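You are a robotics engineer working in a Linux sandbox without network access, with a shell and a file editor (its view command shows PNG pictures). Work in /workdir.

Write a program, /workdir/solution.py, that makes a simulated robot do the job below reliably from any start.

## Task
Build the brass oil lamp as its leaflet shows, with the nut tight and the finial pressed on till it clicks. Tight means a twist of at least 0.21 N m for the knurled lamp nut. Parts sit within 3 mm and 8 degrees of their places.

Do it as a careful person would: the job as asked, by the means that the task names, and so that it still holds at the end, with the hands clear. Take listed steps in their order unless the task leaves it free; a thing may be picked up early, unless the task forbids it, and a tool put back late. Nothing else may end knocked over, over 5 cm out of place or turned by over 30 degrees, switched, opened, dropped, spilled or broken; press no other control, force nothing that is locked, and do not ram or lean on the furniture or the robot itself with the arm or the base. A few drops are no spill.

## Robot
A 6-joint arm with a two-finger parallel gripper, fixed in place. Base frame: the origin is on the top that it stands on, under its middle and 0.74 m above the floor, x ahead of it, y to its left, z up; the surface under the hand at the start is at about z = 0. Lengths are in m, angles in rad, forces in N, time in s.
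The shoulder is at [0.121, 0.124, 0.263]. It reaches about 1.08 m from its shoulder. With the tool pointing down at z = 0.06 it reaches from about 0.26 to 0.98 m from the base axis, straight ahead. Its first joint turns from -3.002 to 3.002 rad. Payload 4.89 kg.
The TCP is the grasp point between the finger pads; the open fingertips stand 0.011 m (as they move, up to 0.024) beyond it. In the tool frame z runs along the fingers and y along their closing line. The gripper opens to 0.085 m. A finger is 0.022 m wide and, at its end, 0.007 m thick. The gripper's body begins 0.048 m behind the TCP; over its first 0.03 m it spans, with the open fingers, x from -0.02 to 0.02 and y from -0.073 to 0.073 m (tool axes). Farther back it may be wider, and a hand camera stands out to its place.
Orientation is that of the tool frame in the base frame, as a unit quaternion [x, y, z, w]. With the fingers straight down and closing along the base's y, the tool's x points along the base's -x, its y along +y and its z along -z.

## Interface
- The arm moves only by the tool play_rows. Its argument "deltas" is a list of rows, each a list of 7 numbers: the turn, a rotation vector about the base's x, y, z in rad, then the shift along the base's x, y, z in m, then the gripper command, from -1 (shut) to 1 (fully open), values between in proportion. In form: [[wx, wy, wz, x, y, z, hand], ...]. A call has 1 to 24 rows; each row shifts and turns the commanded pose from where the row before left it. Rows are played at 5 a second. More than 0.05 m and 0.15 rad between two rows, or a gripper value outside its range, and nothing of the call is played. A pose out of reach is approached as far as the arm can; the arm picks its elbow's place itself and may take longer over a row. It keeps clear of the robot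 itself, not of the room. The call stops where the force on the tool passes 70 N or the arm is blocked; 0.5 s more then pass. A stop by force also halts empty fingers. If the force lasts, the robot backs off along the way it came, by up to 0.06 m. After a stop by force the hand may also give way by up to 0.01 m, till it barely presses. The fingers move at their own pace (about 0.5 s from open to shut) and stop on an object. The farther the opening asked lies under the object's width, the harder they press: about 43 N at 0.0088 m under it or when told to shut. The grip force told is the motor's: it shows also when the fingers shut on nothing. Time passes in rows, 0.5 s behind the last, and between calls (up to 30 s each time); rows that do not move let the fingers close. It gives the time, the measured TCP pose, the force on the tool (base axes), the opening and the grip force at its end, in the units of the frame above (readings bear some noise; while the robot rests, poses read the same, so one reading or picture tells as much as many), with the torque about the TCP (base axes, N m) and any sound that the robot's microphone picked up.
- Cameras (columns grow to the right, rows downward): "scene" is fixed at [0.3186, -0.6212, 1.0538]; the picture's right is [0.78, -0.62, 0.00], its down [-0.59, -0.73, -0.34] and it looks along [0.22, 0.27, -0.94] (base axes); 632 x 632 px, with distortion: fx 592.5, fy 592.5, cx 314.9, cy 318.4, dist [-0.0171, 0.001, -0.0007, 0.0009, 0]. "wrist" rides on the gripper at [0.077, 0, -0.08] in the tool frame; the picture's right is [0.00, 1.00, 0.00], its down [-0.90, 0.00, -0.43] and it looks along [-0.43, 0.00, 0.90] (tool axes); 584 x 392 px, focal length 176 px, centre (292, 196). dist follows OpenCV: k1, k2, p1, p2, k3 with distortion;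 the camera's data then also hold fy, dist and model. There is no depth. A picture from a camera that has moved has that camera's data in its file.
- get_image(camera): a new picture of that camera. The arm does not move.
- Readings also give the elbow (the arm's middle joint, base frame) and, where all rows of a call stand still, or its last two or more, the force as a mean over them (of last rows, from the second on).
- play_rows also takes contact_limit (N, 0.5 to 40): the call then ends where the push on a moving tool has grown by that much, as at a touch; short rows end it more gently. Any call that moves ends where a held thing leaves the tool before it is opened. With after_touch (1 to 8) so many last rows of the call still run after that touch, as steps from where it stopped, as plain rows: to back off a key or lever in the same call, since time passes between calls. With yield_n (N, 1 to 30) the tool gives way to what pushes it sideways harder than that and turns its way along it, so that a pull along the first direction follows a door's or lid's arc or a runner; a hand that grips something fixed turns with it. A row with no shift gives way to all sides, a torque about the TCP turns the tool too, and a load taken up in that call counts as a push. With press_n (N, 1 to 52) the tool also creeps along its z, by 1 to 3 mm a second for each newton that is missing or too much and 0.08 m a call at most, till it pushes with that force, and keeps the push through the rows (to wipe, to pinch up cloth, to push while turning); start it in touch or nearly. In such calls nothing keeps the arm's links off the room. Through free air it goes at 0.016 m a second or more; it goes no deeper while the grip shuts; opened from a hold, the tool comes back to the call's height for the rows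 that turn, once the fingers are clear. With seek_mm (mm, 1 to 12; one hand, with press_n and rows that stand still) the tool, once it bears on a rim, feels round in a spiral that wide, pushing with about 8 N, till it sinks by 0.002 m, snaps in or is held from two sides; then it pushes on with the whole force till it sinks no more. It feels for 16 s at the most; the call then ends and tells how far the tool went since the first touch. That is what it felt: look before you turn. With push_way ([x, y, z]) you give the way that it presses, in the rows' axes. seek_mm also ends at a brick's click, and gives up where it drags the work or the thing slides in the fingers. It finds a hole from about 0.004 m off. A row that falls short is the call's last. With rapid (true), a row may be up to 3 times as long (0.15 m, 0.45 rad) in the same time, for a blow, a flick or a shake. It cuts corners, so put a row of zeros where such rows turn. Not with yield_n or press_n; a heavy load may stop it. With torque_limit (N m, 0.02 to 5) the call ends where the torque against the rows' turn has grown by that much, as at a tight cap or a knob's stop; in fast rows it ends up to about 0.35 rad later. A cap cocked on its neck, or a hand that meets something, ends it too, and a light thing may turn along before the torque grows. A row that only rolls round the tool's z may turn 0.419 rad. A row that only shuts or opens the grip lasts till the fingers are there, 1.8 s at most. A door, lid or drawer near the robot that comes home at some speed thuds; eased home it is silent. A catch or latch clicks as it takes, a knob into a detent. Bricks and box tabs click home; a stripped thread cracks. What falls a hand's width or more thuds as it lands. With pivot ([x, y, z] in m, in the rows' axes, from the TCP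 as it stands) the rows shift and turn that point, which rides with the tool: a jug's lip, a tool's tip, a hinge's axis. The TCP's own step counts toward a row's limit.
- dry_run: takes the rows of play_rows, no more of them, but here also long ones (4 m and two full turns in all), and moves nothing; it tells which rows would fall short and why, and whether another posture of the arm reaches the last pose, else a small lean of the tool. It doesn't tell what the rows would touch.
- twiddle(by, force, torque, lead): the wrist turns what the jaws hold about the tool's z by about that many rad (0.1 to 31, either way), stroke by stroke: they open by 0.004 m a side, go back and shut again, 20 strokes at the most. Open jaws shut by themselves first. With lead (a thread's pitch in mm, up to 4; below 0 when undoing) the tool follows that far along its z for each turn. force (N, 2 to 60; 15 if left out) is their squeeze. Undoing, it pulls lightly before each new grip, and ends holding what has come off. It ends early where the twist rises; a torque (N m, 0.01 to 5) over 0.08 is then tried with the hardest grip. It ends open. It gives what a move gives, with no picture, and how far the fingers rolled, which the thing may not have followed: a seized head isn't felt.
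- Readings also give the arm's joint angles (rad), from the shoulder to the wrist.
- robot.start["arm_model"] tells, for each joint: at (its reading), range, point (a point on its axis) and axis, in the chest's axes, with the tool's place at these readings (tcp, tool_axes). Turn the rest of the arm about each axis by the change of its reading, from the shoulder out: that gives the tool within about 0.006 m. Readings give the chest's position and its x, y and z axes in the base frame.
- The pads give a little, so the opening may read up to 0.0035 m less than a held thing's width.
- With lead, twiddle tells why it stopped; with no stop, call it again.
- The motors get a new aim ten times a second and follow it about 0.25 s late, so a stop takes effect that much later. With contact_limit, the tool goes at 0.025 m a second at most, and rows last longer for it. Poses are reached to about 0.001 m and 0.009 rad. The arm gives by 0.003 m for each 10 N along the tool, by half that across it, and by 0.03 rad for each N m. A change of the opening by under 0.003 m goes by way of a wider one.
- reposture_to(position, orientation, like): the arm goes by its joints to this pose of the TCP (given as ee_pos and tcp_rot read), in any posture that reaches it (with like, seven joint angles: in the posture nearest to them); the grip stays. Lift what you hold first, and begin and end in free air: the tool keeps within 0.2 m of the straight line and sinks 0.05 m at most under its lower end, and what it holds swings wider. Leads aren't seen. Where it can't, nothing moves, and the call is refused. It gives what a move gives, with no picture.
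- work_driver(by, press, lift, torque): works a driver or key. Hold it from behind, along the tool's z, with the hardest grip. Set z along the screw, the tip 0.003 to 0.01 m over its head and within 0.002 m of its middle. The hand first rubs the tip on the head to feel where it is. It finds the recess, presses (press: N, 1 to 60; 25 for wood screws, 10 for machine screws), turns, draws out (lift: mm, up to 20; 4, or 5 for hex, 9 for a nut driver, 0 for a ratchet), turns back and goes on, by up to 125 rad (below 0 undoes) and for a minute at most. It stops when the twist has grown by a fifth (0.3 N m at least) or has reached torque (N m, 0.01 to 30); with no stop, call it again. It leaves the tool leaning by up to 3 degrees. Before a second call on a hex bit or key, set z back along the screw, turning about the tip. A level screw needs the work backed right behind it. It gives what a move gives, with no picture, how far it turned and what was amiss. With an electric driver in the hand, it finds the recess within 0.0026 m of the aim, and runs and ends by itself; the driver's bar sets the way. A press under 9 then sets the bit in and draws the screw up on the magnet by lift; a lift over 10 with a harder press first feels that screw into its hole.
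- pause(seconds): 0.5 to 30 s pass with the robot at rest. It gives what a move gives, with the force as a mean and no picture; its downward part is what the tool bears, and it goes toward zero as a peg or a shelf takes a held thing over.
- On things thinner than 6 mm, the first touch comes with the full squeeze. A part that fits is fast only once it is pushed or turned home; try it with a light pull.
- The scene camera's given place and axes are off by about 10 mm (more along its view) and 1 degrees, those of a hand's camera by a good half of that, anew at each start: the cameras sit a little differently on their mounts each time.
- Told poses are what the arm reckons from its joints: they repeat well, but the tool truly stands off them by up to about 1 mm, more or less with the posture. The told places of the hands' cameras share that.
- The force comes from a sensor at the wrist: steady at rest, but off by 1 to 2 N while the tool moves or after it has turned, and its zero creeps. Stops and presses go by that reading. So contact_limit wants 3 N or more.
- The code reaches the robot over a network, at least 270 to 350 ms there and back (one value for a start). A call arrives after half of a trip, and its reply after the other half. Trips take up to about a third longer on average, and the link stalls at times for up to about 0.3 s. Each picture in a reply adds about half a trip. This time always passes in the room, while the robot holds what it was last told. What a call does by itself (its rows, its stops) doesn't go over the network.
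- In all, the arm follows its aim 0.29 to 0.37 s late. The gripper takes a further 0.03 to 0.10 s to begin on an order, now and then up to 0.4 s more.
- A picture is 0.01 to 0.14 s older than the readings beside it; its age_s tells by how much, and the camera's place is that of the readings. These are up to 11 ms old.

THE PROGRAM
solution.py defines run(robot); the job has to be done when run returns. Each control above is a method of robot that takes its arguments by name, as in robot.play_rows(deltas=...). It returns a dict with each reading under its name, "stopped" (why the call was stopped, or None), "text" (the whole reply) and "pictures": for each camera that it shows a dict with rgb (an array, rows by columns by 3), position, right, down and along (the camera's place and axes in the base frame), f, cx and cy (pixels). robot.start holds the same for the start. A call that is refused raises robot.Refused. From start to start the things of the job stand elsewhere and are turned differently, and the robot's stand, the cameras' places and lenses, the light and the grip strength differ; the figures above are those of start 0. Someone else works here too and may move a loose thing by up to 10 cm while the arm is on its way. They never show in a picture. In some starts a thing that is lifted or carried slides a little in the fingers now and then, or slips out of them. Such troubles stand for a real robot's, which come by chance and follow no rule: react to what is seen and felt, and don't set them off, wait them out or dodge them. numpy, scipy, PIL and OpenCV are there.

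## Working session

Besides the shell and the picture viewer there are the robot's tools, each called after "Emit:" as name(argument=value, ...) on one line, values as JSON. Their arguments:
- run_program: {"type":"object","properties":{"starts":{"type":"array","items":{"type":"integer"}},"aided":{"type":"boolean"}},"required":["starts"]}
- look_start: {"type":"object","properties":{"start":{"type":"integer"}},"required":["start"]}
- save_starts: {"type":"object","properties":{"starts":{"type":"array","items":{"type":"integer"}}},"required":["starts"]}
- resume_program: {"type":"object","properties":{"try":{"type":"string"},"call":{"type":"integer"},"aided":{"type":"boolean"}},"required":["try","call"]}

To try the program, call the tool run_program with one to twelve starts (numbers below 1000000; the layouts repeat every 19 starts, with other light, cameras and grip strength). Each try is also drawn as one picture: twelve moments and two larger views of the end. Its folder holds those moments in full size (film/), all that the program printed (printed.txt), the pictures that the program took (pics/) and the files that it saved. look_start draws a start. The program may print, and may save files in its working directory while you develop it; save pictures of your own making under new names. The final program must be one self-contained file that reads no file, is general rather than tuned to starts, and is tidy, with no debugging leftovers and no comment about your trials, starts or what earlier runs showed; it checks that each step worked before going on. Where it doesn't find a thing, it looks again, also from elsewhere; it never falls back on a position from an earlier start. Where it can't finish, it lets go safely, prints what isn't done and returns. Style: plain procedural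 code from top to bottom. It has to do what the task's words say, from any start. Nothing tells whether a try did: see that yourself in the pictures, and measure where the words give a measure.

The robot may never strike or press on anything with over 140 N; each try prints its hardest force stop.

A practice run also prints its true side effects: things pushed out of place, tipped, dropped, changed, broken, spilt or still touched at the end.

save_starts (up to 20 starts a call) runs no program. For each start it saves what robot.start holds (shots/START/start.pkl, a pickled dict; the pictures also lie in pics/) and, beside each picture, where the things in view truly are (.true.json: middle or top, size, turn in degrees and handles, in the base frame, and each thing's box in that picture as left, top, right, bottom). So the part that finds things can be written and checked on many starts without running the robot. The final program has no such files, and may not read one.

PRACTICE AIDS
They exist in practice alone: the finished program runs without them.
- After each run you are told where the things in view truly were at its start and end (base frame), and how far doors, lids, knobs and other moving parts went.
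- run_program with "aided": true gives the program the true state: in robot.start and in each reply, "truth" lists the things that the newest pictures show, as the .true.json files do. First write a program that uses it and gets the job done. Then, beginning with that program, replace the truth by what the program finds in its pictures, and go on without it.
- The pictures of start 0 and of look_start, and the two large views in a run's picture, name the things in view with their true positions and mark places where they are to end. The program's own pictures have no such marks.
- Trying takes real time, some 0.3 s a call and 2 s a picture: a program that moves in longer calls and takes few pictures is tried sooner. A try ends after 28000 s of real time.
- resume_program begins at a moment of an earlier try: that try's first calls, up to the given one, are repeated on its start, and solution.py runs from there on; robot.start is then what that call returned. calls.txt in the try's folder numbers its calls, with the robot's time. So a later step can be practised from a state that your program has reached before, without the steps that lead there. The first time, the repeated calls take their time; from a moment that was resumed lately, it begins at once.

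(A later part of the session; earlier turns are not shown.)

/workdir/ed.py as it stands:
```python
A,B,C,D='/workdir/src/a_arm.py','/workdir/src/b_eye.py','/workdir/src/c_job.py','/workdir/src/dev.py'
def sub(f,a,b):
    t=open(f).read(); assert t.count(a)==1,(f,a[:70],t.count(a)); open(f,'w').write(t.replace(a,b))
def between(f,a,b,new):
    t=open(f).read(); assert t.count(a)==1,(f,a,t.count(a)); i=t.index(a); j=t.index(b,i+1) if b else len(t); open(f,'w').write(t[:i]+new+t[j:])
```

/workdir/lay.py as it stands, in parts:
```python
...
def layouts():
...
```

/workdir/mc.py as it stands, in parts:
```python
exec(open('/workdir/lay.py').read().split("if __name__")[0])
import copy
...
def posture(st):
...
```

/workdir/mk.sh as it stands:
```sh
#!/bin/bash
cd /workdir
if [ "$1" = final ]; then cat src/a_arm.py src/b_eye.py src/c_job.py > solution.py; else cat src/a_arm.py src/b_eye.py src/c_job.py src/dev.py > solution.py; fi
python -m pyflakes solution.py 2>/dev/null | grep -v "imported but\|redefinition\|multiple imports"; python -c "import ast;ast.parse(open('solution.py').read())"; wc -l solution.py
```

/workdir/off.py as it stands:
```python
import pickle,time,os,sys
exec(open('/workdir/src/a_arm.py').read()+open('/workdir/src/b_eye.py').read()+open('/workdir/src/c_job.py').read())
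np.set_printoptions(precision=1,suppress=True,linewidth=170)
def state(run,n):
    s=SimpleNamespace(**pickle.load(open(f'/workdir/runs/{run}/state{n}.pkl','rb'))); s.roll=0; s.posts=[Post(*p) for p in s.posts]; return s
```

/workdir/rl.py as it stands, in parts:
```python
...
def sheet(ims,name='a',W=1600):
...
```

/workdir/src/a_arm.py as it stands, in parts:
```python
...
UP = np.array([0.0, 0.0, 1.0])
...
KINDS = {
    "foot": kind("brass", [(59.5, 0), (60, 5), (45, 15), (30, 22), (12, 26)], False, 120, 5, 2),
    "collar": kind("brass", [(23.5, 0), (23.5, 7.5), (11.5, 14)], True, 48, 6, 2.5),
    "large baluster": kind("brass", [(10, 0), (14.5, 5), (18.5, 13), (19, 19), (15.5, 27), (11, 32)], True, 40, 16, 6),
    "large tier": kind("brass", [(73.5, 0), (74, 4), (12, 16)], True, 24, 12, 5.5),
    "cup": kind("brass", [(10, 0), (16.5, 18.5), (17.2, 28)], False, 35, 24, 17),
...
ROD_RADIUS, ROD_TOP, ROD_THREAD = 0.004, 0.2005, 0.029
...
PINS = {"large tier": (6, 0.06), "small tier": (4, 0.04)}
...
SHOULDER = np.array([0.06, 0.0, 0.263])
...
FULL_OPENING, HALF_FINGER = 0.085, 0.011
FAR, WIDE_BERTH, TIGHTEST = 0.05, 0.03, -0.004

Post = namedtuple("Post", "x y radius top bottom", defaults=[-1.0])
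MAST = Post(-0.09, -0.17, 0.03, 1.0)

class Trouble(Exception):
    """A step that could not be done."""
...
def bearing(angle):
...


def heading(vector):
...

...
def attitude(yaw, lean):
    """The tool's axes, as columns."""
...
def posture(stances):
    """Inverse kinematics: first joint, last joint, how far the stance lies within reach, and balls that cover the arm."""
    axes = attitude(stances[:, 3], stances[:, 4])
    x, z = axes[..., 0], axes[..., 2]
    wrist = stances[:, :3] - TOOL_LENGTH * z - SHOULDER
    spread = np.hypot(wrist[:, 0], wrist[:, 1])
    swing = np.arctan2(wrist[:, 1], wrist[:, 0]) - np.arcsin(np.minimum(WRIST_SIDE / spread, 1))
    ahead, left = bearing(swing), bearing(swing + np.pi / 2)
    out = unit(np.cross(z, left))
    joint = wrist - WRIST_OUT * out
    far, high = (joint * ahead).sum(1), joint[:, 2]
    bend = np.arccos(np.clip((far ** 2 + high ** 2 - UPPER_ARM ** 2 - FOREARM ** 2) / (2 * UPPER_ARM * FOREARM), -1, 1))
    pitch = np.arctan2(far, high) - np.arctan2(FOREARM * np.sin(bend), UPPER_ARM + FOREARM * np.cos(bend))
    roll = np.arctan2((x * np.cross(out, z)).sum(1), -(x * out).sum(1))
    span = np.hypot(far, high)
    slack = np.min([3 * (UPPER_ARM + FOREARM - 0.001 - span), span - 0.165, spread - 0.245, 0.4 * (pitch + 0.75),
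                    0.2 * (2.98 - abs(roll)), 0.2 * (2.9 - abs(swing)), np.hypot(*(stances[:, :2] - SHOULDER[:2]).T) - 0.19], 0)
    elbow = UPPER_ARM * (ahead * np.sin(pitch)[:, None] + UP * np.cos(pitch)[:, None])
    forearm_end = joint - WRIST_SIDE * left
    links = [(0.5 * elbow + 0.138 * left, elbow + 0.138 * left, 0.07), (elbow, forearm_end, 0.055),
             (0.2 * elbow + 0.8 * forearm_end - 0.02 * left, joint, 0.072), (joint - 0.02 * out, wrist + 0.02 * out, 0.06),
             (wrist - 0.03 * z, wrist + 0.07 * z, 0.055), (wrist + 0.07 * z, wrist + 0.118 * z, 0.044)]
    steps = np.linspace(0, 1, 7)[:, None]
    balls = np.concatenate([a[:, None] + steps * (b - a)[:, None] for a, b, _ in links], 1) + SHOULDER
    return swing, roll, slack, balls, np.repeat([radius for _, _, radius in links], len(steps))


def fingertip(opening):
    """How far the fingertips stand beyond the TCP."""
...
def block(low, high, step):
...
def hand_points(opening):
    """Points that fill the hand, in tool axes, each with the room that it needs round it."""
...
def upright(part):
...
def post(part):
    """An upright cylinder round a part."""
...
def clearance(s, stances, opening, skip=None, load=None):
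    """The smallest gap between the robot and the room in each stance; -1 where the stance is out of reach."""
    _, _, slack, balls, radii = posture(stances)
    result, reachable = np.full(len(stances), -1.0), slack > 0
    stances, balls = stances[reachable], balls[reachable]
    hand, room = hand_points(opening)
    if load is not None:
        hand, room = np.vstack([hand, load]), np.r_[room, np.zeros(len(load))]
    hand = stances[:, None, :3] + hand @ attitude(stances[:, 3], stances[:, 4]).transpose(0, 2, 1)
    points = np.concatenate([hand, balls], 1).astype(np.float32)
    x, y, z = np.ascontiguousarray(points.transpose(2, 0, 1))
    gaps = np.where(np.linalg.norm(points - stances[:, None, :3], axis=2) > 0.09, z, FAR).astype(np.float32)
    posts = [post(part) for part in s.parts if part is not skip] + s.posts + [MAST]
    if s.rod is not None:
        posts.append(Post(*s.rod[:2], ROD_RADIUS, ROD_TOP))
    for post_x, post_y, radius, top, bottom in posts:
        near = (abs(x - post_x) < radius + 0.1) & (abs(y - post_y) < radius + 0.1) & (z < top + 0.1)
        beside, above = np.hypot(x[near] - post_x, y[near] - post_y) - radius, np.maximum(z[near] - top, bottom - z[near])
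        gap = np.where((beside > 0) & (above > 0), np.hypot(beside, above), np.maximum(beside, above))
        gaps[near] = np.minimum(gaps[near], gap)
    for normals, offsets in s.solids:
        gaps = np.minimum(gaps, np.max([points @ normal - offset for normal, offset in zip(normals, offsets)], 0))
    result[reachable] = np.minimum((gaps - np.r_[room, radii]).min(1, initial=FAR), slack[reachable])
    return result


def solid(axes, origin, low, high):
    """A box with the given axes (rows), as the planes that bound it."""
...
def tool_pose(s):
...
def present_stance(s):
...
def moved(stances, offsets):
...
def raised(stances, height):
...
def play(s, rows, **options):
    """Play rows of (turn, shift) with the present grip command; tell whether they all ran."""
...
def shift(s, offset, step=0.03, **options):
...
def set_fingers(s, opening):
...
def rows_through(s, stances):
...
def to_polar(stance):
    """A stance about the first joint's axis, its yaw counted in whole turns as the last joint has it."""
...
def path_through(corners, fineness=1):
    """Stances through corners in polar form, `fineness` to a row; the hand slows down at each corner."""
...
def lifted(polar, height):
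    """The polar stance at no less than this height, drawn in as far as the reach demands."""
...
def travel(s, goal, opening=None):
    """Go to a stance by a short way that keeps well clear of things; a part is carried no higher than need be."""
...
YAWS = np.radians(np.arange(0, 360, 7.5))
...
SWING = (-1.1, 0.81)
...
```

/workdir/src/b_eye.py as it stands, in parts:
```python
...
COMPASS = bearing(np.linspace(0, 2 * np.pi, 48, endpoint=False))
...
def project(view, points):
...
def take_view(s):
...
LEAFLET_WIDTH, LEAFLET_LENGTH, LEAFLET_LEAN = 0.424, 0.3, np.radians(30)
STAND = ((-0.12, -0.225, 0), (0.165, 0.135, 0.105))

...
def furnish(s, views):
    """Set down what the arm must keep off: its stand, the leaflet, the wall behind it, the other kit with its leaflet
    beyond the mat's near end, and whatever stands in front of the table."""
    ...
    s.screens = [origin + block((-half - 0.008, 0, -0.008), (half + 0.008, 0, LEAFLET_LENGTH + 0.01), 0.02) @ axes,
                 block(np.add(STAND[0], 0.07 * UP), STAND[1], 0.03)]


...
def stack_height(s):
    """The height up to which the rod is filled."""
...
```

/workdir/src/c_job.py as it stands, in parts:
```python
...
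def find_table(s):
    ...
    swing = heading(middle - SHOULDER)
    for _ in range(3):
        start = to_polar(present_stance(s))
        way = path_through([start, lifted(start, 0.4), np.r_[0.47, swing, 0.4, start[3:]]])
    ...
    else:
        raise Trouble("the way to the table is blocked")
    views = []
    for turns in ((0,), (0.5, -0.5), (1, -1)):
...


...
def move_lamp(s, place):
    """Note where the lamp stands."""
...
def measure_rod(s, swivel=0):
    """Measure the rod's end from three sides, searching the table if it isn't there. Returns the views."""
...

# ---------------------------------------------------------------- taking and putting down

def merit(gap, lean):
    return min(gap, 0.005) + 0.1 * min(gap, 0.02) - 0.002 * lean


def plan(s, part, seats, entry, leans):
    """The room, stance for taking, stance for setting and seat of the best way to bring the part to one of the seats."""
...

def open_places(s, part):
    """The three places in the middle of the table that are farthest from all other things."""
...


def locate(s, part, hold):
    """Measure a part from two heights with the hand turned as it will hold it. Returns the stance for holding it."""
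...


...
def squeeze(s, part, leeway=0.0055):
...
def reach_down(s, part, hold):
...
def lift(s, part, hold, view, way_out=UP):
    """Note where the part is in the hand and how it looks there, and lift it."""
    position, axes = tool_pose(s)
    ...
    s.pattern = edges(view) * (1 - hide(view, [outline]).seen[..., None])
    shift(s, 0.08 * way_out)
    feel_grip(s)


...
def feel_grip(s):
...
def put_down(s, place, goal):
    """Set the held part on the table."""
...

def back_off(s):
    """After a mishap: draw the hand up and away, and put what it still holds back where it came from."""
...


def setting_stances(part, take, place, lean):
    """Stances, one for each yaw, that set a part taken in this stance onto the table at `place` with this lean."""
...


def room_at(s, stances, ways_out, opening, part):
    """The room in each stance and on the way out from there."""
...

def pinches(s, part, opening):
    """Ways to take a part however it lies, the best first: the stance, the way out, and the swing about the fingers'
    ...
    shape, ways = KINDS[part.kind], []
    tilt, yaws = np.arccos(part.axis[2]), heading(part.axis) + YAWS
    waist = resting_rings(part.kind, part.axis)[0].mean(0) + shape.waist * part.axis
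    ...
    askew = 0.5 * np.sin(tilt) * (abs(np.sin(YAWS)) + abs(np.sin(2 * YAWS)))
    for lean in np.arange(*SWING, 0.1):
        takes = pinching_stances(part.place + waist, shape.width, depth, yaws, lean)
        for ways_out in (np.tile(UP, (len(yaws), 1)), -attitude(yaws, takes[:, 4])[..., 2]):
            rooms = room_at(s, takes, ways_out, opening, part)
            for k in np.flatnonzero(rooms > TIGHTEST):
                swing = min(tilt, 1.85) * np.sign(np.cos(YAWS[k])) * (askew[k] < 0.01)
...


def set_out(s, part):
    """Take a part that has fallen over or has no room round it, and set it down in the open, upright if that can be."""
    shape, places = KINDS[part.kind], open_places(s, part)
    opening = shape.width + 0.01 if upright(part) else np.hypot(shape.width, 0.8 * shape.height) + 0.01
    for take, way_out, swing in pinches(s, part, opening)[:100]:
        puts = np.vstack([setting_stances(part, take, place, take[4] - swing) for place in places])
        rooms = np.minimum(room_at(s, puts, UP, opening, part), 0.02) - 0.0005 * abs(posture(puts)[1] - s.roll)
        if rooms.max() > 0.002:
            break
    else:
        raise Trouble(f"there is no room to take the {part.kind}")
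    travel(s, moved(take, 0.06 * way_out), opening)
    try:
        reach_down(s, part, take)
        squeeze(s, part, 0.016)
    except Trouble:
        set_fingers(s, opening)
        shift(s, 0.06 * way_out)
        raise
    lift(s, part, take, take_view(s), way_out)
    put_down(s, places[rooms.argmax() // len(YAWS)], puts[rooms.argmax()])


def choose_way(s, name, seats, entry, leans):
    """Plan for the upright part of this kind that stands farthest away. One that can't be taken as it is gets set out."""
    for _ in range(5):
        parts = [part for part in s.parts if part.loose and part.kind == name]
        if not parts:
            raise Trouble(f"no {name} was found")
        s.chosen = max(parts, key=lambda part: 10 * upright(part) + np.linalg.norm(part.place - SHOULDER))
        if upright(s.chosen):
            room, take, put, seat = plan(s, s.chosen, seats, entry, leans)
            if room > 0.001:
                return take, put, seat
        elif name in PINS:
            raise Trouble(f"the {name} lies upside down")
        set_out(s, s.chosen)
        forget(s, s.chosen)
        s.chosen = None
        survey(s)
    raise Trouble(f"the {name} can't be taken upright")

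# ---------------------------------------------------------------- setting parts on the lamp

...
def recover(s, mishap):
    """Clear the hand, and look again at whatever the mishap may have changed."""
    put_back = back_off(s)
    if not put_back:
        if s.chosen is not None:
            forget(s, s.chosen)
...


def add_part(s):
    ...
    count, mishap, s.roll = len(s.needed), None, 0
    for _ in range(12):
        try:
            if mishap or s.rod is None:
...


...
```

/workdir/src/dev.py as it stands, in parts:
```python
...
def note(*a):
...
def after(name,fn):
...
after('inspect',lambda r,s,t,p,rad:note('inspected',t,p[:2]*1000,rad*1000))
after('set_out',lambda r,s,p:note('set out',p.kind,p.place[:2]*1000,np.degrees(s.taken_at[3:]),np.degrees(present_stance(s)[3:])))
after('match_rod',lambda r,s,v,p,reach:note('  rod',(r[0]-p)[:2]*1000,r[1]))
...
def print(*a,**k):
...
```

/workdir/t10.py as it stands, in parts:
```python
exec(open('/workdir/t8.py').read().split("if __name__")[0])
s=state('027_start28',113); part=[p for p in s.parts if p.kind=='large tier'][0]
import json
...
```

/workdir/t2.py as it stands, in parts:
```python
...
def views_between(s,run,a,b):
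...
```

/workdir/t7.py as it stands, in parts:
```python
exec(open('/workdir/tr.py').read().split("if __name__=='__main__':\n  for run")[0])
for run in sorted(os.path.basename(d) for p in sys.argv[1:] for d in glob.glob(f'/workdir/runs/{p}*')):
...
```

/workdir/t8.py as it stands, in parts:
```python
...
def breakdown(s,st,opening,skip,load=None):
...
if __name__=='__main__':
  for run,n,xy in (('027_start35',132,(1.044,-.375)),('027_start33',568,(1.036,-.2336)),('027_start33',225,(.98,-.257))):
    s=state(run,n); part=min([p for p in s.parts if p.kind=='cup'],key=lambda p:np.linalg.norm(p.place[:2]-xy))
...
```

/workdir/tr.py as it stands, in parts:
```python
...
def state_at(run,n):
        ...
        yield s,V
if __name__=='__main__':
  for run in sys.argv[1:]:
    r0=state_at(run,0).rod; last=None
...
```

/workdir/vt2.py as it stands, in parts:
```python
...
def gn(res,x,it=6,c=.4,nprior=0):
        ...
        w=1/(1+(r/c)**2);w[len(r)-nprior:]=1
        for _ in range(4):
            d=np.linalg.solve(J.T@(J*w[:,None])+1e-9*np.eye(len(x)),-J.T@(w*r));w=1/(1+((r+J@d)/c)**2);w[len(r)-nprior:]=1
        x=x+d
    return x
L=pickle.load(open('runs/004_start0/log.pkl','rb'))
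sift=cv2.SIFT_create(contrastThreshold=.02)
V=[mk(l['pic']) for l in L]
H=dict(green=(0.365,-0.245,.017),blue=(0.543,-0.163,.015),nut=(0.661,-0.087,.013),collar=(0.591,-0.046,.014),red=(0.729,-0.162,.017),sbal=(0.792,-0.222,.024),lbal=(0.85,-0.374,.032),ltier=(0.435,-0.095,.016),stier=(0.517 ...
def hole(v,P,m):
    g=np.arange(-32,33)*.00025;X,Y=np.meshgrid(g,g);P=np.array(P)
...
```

View /workdir/v/a.png

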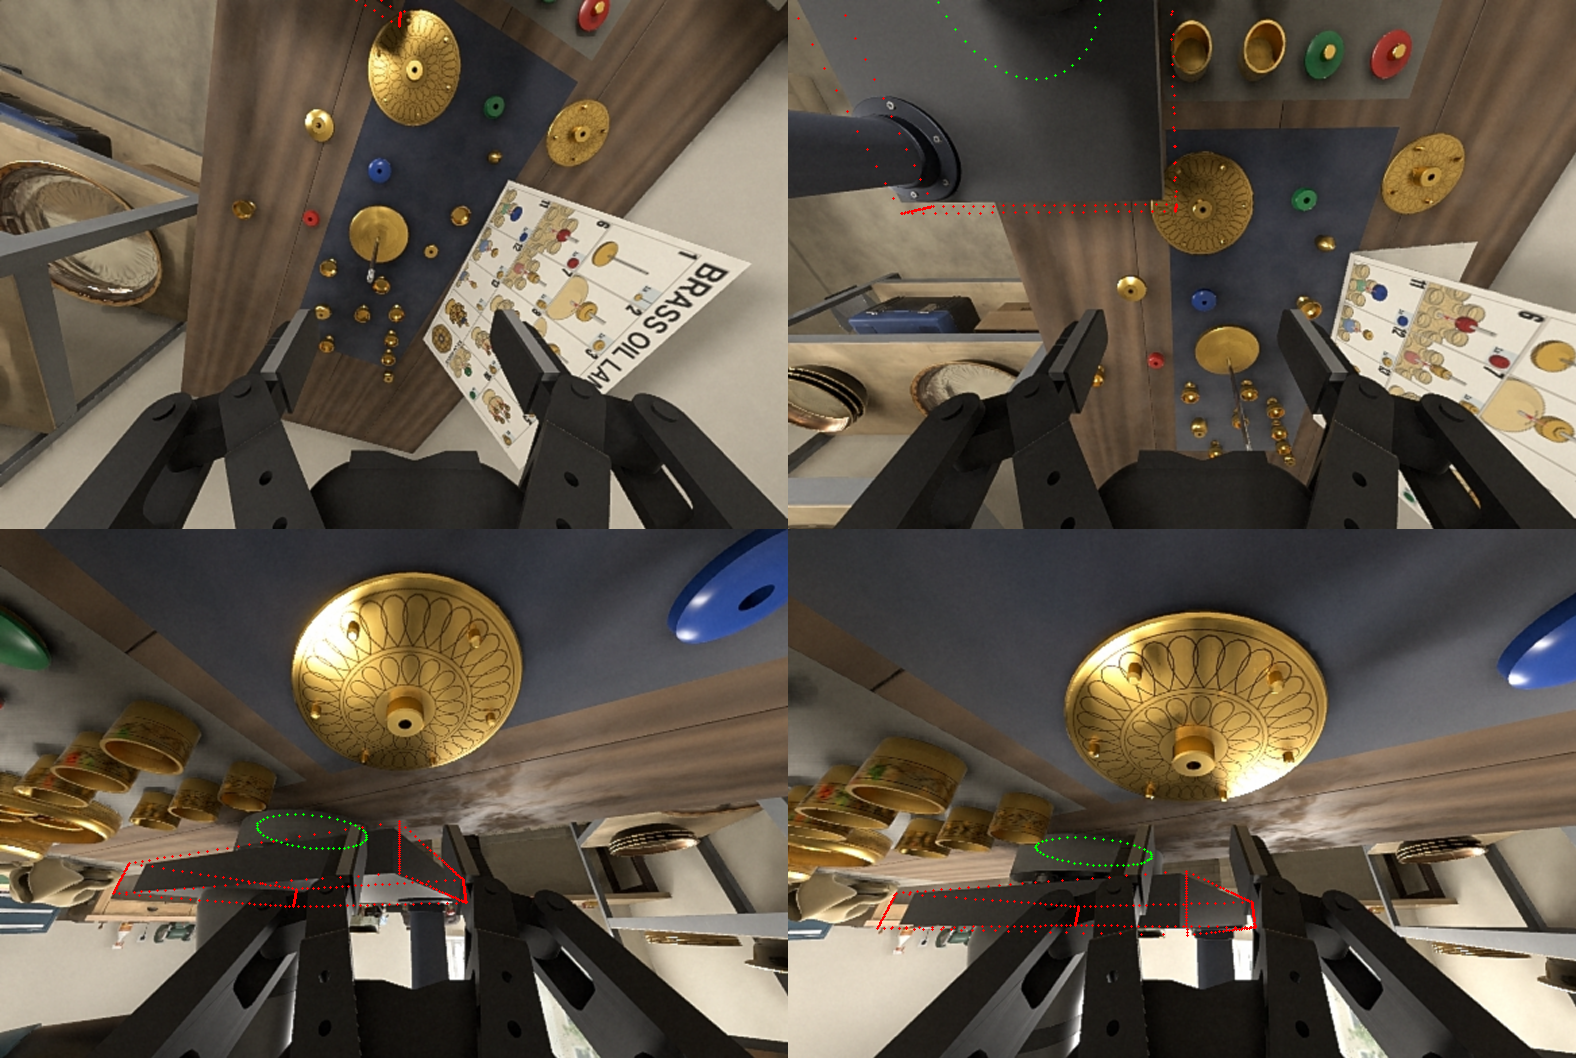

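```bash
cd /workdir && cat runs/027_start3[468]/log.jsonl | grep -o '"name": "[^"]*"' | sort | uniq -c; cat > t9.py <<'E'
exec(open('/workdir/tr.py').read().split("if __name__=='__main__':\n  for run")[0])
ims=[]
for run,a,b in (('027_start33',228,230),('027_start33',250,260),('027_start35',152,154),('027_start34',190,205),('027_start31',250,300),('027_start36',170,200)):
    s=state_at(run,a); V=views_between(s,run,a,b)
    N,O=s.solids[1]; n=-N[0]; along=N[1]; up=np.cross(along,n); up*=np.sign(up[2]); c=s.screens[0].mean(0); origin=c-up*(.3+.002)/2
    corner=origin+along*.212
    V=[v for v in V if 0<project(v,corner)[0]<584 and 0<project(v,corner)[1]<392]
    if not V: continue
    v=min(V,key=lambda v:np.linalg.norm(v.position-corner))
    im=cv2.resize(v.rgb.clip(0,255).astype(np.uint8),None,fx=1.35,fy=1.35,interpolation=cv2.INTER_CUBIC)
    P=np.vstack([corner+np.arange(0,.301,.01)[:,None]*up,corner-np.arange(0,.424,.01)[:,None]*along,corner+.3*up-np.arange(0,.424,.01)[:,None]*along])
    P=P[(P-v.position)@v.axes[:,2]>.02]
    for q in project(v,P): cv2.circle(im,tuple(int(x) for x in (q+.5)*1.35),1,(255,0,0),-1)
    cv2.putText(im,f'{run} {v.n} d={np.linalg.norm(v.position-corner):.2f}',(3,14),0,.5,(0,255,255)); ims.append(im)
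rl.sheet(ims)
E
python t9.py
```

```text
   1988 "name": "lamp foot"
   1988 "name": "large baluster"
   1988 "name": "large lamp tier"
  17892 "name": "oil cup"
   1988 "name": "red enamel bead"
   1988 "name": "small baluster"
   1988 "name": "small lamp tier"
   1988 "name": "wide brass collar"
```

View /workdir/v/a.png

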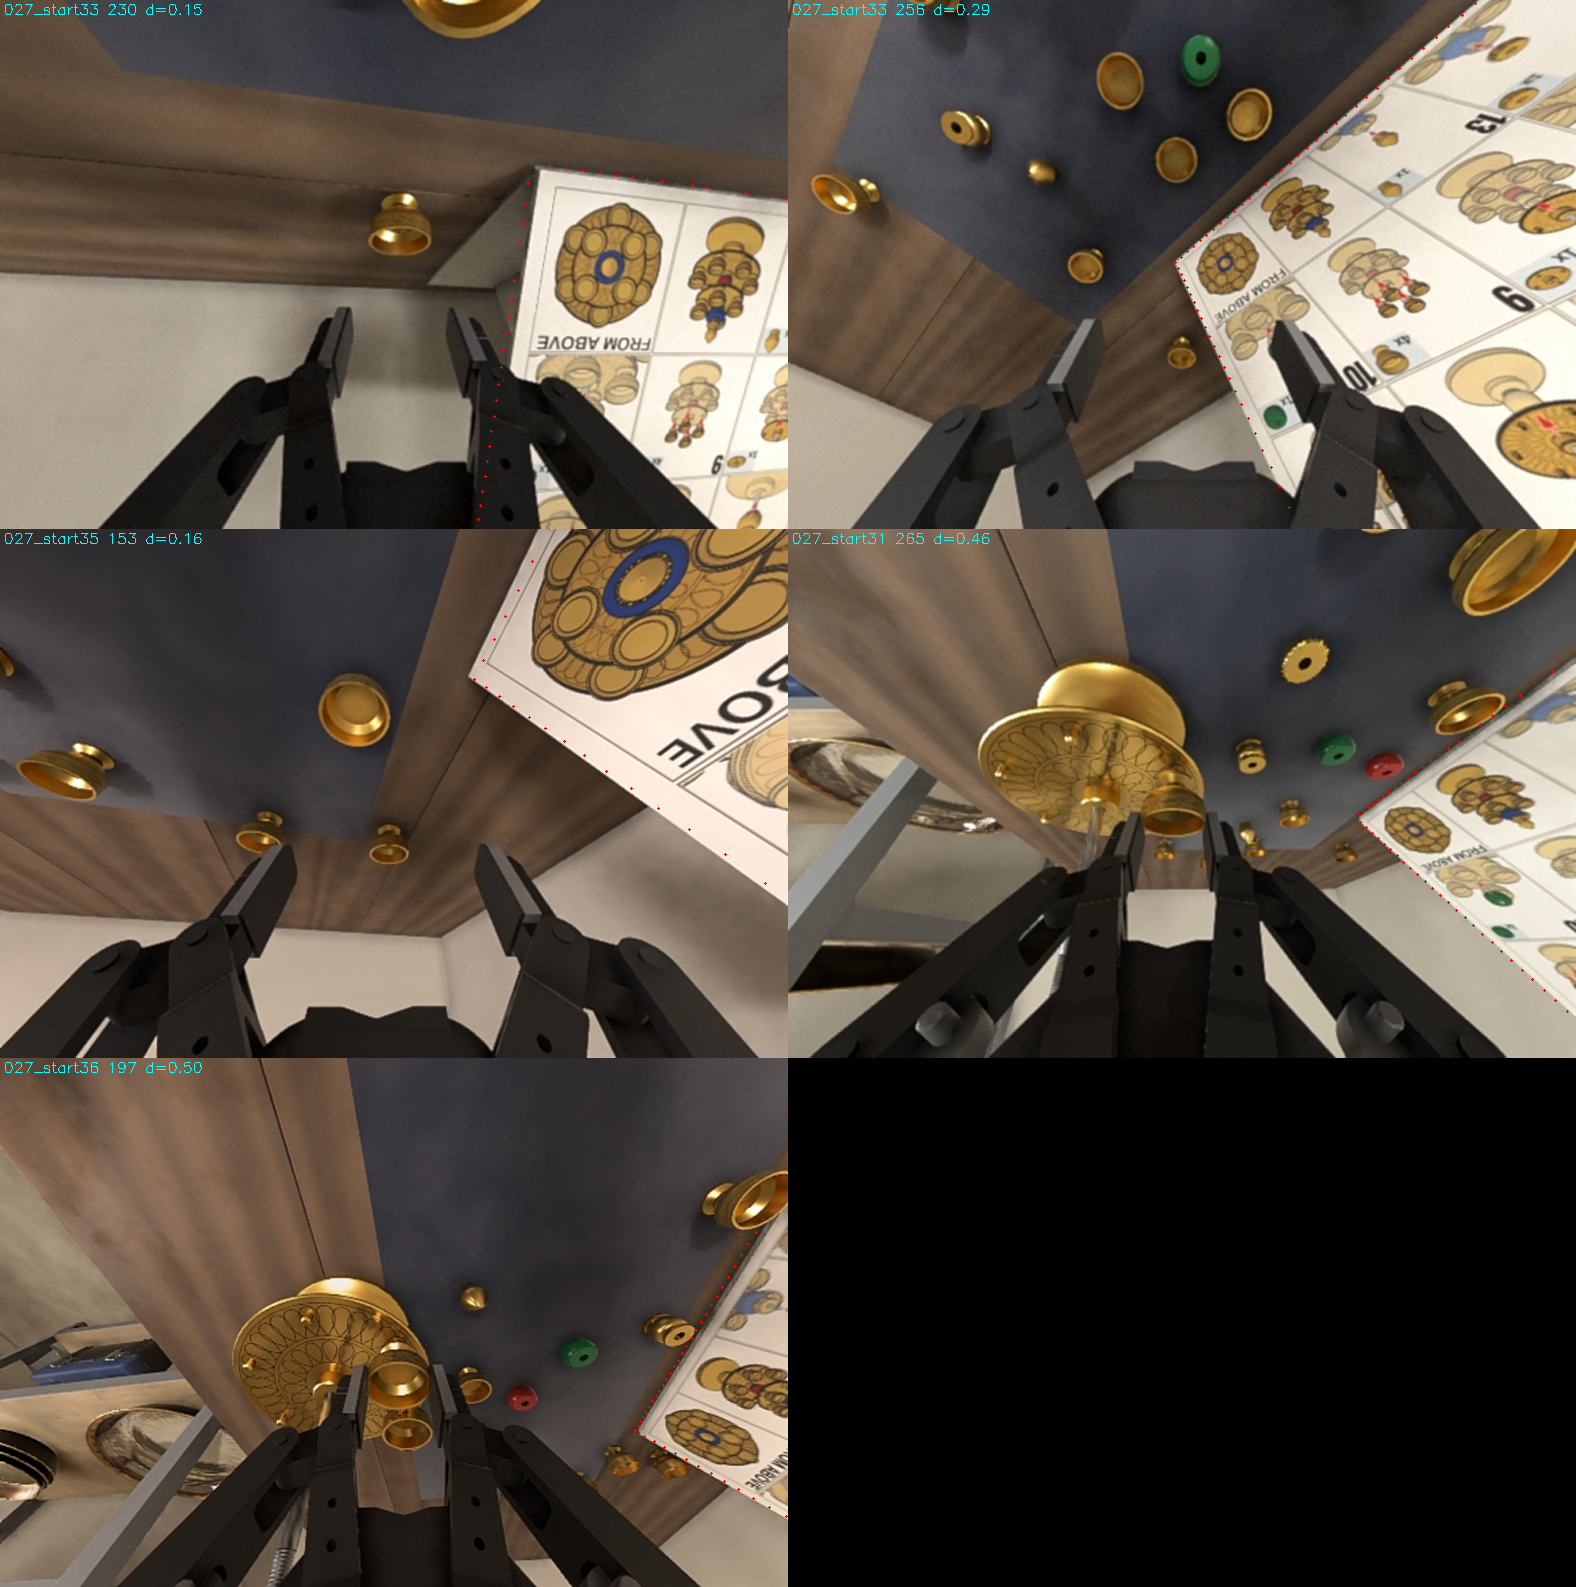

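```bash
cd /workdir && cat > e3.py <<'E'
from ed import *
# arm model
sub(A,'''FAR, WIDE_BERTH, TIGHTEST = 0.05, 0.03, -0.004''','''FAR, WIDE_BERTH, LINK_BERTH, TIGHTEST = 0.05, 0.03, 0.008, -0.004''')
sub(A,'''MAST = Post(-0.09, -0.17, 0.03, 1.0)''','''MAST, PEDESTAL = Post(-0.09, -0.17, 0.03, 1.0), Post(0.0, 0.0, 0.12, 0.08)''')
sub(A,'''elbow + 0.138 * left, 0.07), (elbow, forearm_end, 0.055),
             (0.2 * elbow + 0.8 * forearm_end - 0.02 * left, joint, 0.072), (joint - 0.02 * out, wrist + 0.02 * out, 0.06),
             (wrist - 0.03 * z, wrist + 0.07 * z, 0.055), (wrist + 0.07 * z, wrist + 0.118 * z, 0.044)]''','''elbow + 0.138 * left, 0.062), (elbow, forearm_end, 0.047),
             (0.2 * elbow + 0.8 * forearm_end - 0.02 * left, joint, 0.064), (joint - 0.02 * out, wrist + 0.02 * out, 0.052),
             (wrist - 0.03 * z, wrist + 0.07 * z, 0.047), (wrist + 0.07 * z, wrist + 0.118 * z, 0.036)]''')
between(A,'''    hand, room = hand_points(opening)
    if load is not None:''','''    if s.rod is not None:
        posts.append''','''    hand, room = hand_points(opening)
    load = np.zeros((0, 3)) if load is None else load
    carried = stances[:, None, :3] + np.vstack([load, hand]) @ attitude(stances[:, 3], stances[:, 4]).transpose(0, 2, 1)
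    points = np.concatenate([carried, balls], 1).astype(np.float32)
    x, y, z = np.ascontiguousarray(points.transpose(2, 0, 1))
    gaps = np.where(np.linalg.norm(points - stances[:, None, :3], axis=2) > 0.09, z, FAR).astype(np.float32)
    gaps[:, :len(load)] = FAR
    posts = [post(part) for part in s.parts if part is not skip] + s.posts + [MAST, PEDESTAL]
''')
sub(A,'''    for normals, offsets in s.solids:
        gaps =''','''    gaps[:, -len(radii):] -= LINK_BERTH
    for normals, offsets in s.solids:
        gaps =''')
sub(A,'''(gaps - np.r_[room, radii]).min''','''(gaps - np.r_[np.zeros(len(load)), room, radii]).min''')
sub(B,'STAND = ((-0.12, -0.225, 0), (0.165, 0.135, 0.105))','STAND = ((-0.12, -0.225, 0.07), (0.165, 0.135, 0.105))')
sub(B,'''                 block(np.add(STAND[0], 0.07 * UP), STAND[1], 0.03)]''','''                 block(*STAND, 0.03)]''')
sub(B,"what the arm must keep off: its stand, the leaflet,","what the arm must keep off: its stand's plate, the leaflet,")
# first move
between(C,'''    for _ in range(3):
        start = to_polar(present_stance(s))''','''    else:
        raise Trouble("the way to the table''','''    for _ in range(4):
        start = to_polar(present_stance(s))
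        way = path_through([start, lifted(start, 0.4), np.r_[0.47, swing, 0.4, start[3:]]])
        with suppress(NoWay):
            if play(s, rows_through(s, way), contact_limit=12):
                break
        with suppress(NoWay):
            shift(s, 0.1 * bearing(heading(middle - tool_pose(s)[0])), contact_limit=12)
''')
# open places
between(C,'def open_places(s, part):','def locate(','''def free_radius(s, places, skip):
    """How far each place on the table is from the nearest loose thing."""
    things = [post(part) for part in s.parts if part.loose and part is not skip] + s.posts
    return np.min([np.linalg.norm(places[..., :2] - thing[:2], axis=-1) - thing.radius for thing in things + [PEDESTAL]], 0)


def open_places(s, part):
    """Up to three places in the middle of the table that are farthest from all other things."""
    places = s.mat_middle + block(*WORK_AREA, 0.02) @ s.mat_axes
    room = np.minimum(free_radius(s, places, part), np.linalg.norm(places - s.rod, axis=1) - 0.11)
    chosen = []
    while not chosen or (len(chosen) < 3 and room.max() > KINDS[part.kind].radius + 0.015):
        chosen.append(places[room.argmax()])
        room[np.linalg.norm(places - chosen[-1], axis=1) < 0.08] = -1
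    return chosen


''')
sub(C,'''# ---------------------------------------------------------------- taking and putting down

''','''# ---------------------------------------------------------------- taking and putting down

WORK_AREA = ((-0.2, -0.28, 0), (0.2, 0.04, 0))


''')
sub(C,'''    """Note where the part is in the hand and how it looks there, and lift it."""''','''    """Note where the part is in the hand and how it looks there, and lift it, aslant if something hangs over it."""''')
sub(C,'''    shift(s, 0.08 * way_out)
    feel_grip(s)
''','''    ways = np.vstack([way_out, UP + COMPASS[::4]])
    rooms = np.min([clearance(s, moved(hold, rise * ways), s.width, part, s.load) for rise in (0.02, 0.04, 0.06, 0.08)], 0)
    shift(s, 0.08 * ways[rooms.argmax() if rooms[0] < min(TIGHTEST, rooms.max() - 0.005) else 0])
    feel_grip(s)
''')
between(C,'def back_off(s):','def setting_stances(','')
between(C,'def pinches(s, part, opening):','''    tilt, yaws =''','''def landing(s, part, take, swing):
    """The room, place and stance for setting a part down in the open, swung by this much about the closing line."""
    places = open_places(s, part)
    puts = np.vstack([setting_stances(part, take, place, take[4] - swing) for place in places])
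    rooms = np.minimum(room_at(s, puts, UP, opening_for(part), part), 0.02) - 0.0005 * abs(posture(puts)[1] - s.roll)
    return rooms.max(), places[rooms.argmax() // len(YAWS)], puts[rooms.argmax()]


def back_off(s):
    """After a mishap: draw the hand up, and set down in the open what it still holds. Tells whether it held a part."""
    part = s.held if s.reply["grip_width"] > 0.012 else None
    if part is None:
        s.held = s.load = None
        set_fingers(s, min(s.reply["grip_width"] + 0.012, FULL_OPENING))
    position = tool_pose(s)[0]
    at_lamp = s.rod is not None and np.linalg.norm((position - s.rod)[:2]) < 0.1
    height = ROD_TOP + 0.07 + (KINDS[part.kind].radius / 2 if part else 0) if at_lamp else 0.12
    with suppress(NoWay):
        shift(s, max(height - position[2], 0) * UP, contact_limit=10)
    if part:
        put_down(s, *landing(s, part, s.taken_at, 0)[1:])
    return part is not None


def opening_for(part):
    shape = KINDS[part.kind]
    return 0.01 + (shape.width if upright(part) else np.hypot(shape.width, 0.8 * shape.height))


def pinches(s, part):
    """Ways to take a part however it lies, the best first: the stance, the way out, and the swing about the fingers'
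    closing line that brings the part upright, as far as that goes."""
    shape, ways = KINDS[part.kind], []
''')
sub(C,'''            rooms = room_at(s, takes, ways_out, opening, part)
            for k''','''            rooms = room_at(s, takes, ways_out, opening_for(part), part)
            for k''')
sub(C,'''    for lean in np.arange(*SWING, 0.1):
        takes =''','''    for lean in np.arange(*SWING, 0.05):
        takes =''')
between(C,'def set_out(s, part):','# ---------------------------------------------------------------- setting parts on the lamp','''def set_out(s, part):
    """Take a part that has fallen over or has little room round it, and set it down in the open, upright if that can
    be. Tells whether there was a way."""
    for take, way_out, swing in pinches(s, part)[:100]:
        room, place, put = landing(s, part, take, swing)
        if room > 0.002:
            break
    else:
        return False
    s.chosen = part
    travel(s, moved(take, 0.06 * way_out), opening_for(part))
    try:
        reach_down(s, part, take)
        squeeze(s, part, 0.016)
    except Trouble:
        set_fingers(s, opening_for(part))
        shift(s, 0.06 * way_out)
        raise
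    lift(s, part, take, take_view(s), way_out)
    put_down(s, place, put)
    return True


def way_aside(s, part):
    """The short, free move of the lamp that best takes it out of the arm's way to this part; None if there is none."""
    no_lamp = SimpleNamespace(**{**vars(s), "parts": [other for other in s.parts if other.loose], "rod": None})
    ways, home, best = pinches(no_lamp, part)[:300], s.rod, (-np.inf, None)
    for step in np.vstack([length * COMPASS[::2] for length in (0.02, 0.033, 0.045, 0.07, 0.1)]) if ways else []:
        gap = free_radius(s, home + np.linspace(0.3, 1, 8)[:, None] * step, None).min() - KINDS["foot"].radius
        on_mat = s.mat_axes @ (home + step - s.mat_middle)
        if gap > 0.005 and np.allclose(on_mat, np.clip(on_mat, *WORK_AREA), atol=0.001):
            move_lamp(s, home + step)
            room = room_at(s, np.array([way[0] for way in ways]), np.array([way[1] for way in ways]), opening_for(part), part).max()
            worth = min(room, 0.006) + 0.05 * min(gap, 0.03) - 0.06 * np.linalg.norm(step)
            if room > TIGHTEST and worth > best[0]:
                best = (worth, step)
    move_lamp(s, home)
    return best[1]


def shift_lamp(s, part):
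    """Carry the lamp by its rod, just off the table, out of the arm's way to this part. Tells whether that helps."""
    step = way_aside(s, part)
    if step is None:
        return False
    measure_rod(s)
    height = max(stack_height(s) + 0.002, ROD_TOP - 0.03) + fingertip(2 * ROD_RADIUS)
    holds = np.c_[np.tile(s.rod + height * UP, (len(YAWS), 1)), YAWS, np.zeros(len(YAWS))]
    rooms = np.minimum(room_at(s, holds, UP, 0.03, None), clearance(s, moved(holds, step + 0.06 * UP), 0.03))
    hold = holds[(np.minimum(rooms, 0.008) - 0.0008 * abs(posture(holds)[1])).argmax()]
    travel(s, raised(hold, 0.06), 0.03)
    if shift(s, hold[:3] - tool_pose(s)[0], contact_limit=6):
        set_fingers(s, 2 * ROD_RADIUS + 0.003)
        set_fingers(s, 0)
        if shift(s, 0.008 * UP, step=0.003):
            shift(s, step, step=0.005, contact_limit=5)
        shift(s, (height - tool_pose(s)[0][2]) * UP, step=0.003, contact_limit=12)
        set_fingers(s, 0.03)
        move_lamp(s, tool_pose(s)[0])
    return True


def choose_way(s, name, seats, entry, leans):
    """Plan for the upright part of this kind that stands farthest away. Where it can't be taken as it is, set it out,
    or else move what is in the way: the lamp or a neighbour."""
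    loose = [part for part in s.parts if part.loose]
    for part in sorted(loose, key=lambda part: -10 * upright(part) - np.linalg.norm(part.place - SHOULDER)):
        if part.kind != name:
            continue
        if upright(part):
            room, take, put, seat = plan(s, part, seats, entry, leans)
            if room > 0.001:
                s.chosen = part
                return take, put, seat
        elif name in PINS:
            raise Trouble(f"the {name} lies upside down")
        neighbours = [other for other in loose if 0 < np.linalg.norm(other.place - part.place) < post(other).radius + 0.06]
        if set_out(s, part) or shift_lamp(s, part) or any(set_out(s, other) for other in neighbours):
            raise Trouble(f"the {name} could not be taken as it stood")
    raise Trouble(f"no {name} was found within reach")


''')
sub(C,'''    put_back = back_off(s)
    if not put_back:
''','''    put_back = back_off(s) and upright(s.chosen)
    if not put_back:
''')
sub(C,'''    for _ in range(12):
        try:''','''    for _ in range(15):
        try:''')
sub(D,"after('set_out',lambda r,s,p:note(","after('way_aside',lambda r,s,p:note('way aside',r if r is None else r*1000))\nafter('set_out',lambda r,s,p:r and note(")
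E
python e3.py && ./mk.sh && python undef.py
cat > t11.py <<'E'
exec(open('/workdir/t8.py').read().split("if __name__")[0])
exec(open('/workdir/lay.py').read().split("if __name__")[0].split('\n',1)[1])
def fix(s):
    s.solids[0]=solid(np.eye(3), np.zeros(3), np.subtract(STAND[0], 0.012), np.add(STAND[1], 0.012)); return s
for run,n,xy in (('027_start35',132,(1.044,-.375)),('027_start33',568,(1.036,-.2336)),('027_start33',838,(1.036,-.2336))):
    s=fix(state(run,n)); part=min([p for p in s.parts if p.kind=='cup'],key=lambda p:np.linalg.norm(p.place[:2]-xy)); print(run,n,part.place*1000)
    t=time.time(); W=pinches(s,part); print(len(W),time.time()-t)
    for w in W[:3]: print('  ',np.degrees(w[0][3:]),w[1],room_at(s,w[0][None],w[1][None],opening_for(part),part)*1000,breakdown(s,w[0],opening_for(part),part))
    t=time.time(); step=way_aside(s,part); print('aside',step is not None and step*1000,time.time()-t)
    if step is not None:
        move_lamp(s,s.rod+step); W=pinches(s,part)
        for w in W[:3]: print('  ',np.degrees(w[0][3:]),w[1],room_at(s,w[0][None],w[1][None],opening_for(part),part)*1000,breakdown(s,w[0],opening_for(part),part))
for k,s in sorted(layouts().items()):
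    fix(s); p=[p for p in s.parts if p.kind=='large tier']
    if p: P=np.array(open_places(s,p[0])); print(k,free_radius(s,P,p[0])*1000,end='; ')
E
python t11.py
```

```text
1603 solution.py
unused os
unused traceback
long lines [667, 811, 1078, 1291, 1358, 1540, 1544, 1549, 1565, 1569, 1573, 1574, 1590, 1591, 1594]
027_start35 132 [1045.3 -376.6    0. ]
0 0.4944467544555664
aside [-18.1  67.6   0. ] 3.191603183746338
   [352.5 -40.1] [0. 0. 1.] [10.1] {'base': 10.1}
   [172.5  40.1] [0. 0. 1.] [7.3] {'base': 10.1, 'cup13': 7.3}
   [180.  43.] [0. 0. 1.] [5.5] {'base': 9.6, 'large tier20': 5.5}
027_start33 568 [1046.5 -231.2   -0. ]
0 0.5494136810302734
aside [28.6 16.5  0. ] 1.8757648468017578
   [ 39.8 -57.3] [-0.6 -0.5  0.5] [0.6] {'base': 26.8, 'solid1': 0.6, 'rod': 1.8, 'large tier3': 0.9, 'cup20': 12.2}
   [ 39.8 -57.3] [0. 0. 1.] [0.6] {'base': 26.8, 'solid1': 0.6, 'rod': 1.8, 'large tier3': 0.9, 'cup20': 12.2}
   [ 39.8 -54.4] [0. 0. 1.] [-2.6] {'base': 28.8, 'solid1': 0.7, 'rod': -2.6, 'large tier3': 11.0}
027_start33 838 [1046.5 -231.2   -0. ]
0 0.6279146671295166
aside [-11.6  43.5   0. ] 1.7077994346618652
   [ 39.8 -48.7] [0. 0. 1.] [1.1] {'base': 25.4, 'solid1': 1.3, 'rod': 1.1, 'cup18': 10.4, 'cup19': 1.3}
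   [ 39.8 -48.7] [-0.6 -0.5  0.7] [1.1] {'base': 25.4, 'solid1': 1.3, 'rod': 1.1, 'cup18': 10.4, 'cup19': 1.3}
   [-140.2   45.8] [0. 0. 1.] [0.1] {'base': 15.5, 'solid1': 1.5, 'rod': 0.1, 'cup18': 13.0, 'cup19': 7.3}
0 [92.5 91.5]; 1 [147.9 124.6]; 3 [121.7 101.1 112.2]; 4 [146.  114.9 101.7]; 5 [141.8 141.  110. ]; 6 [237.5 162.7 226.2]; 7 [159.5 148.2 151.4]; 8 [196.4 181.9 124.9]; 9 [188.6 166.4 130.6]; 10 [165.5 171.5  91.4]; 11 [173.7  95.8]; 12 [244.5 183.3 123.9]; 13 [115.8]; 14 [124.4 124.1 101.1]; 15 [106.8  95.9]; 16 [118.1 112.2]; 17 [152.2 120.1 152.1]; 
```

```bash
cd /workdir && ls && cat mk.sh && wc -l src/*.py && cat resume.json && ls runs | tail -30
```

```text
calscene.py
cups.py
e1.py
e2.py
e3.py
ed.py
exp1.py
exp10.py
exp2.py
exp20.py
exp3.py
exp4.py
exp5.py
exp6.py
exp7.py
exp8.py
exp9.py
geo.py
head.py
kin.py
lay.py
lg.py
lib0.py
mc.py
mk.sh
mock.py
off.py
pics
probe.py
resume.json
rl.py
runs
sh.py
shots
show.py
slips.py
solution.py
src
src_ctx6
start0
t1.py
t10.py
t11.py
t2.py
t3.py
t4.py
t5.py
t6.py
t7.py
t8.py
t9.py
tg.py
tipdata.py
tl.py
tp.py
tp2.py
tp3.py
tp4.py
tr.py
ts.py
tv.py
tv1.py
tv2.py
tv3.py
undef.py
v
vt2.py
vtest.py
#!/bin/bash
cd /workdir
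if [ "$1" = final ]; then cat src/a_arm.py src/b_eye.py src/c_job.py > solution.py; else cat src/a_arm.py src/b_eye.py src/c_job.py src/dev.py > solution.py; fi
python -m pyflakes solution.py 2>/dev/null | grep -v "imported but\|redefinition\|multiple imports"; python -c "import ast;ast.parse(open('solution.py').read())"; wc -l solution.py
  354 src/a_arm.py
  465 src/b_eye.py
  706 src/c_job.py
   78 src/dev.py
 1603 total
[{"try":"020_start3","call":441,"state":381,"steps":1,"leaflet":1},{"try":"020_start6","call":222,"steps":1,"leaflet":1}]
017_start4
018_start4
019_start0
019_start5
019_start6
019_start7
020_start1
020_start3
020_start4
020_start6
021_start3
022_start6
023_start3
024_start6
025_start24
025_start26
025_start27
025_start28
025_start29
025_start30
025_start31
025_start32
027_start28
027_start31
027_start33
027_start34
027_start35
027_start36
027_start37
027_start38
```

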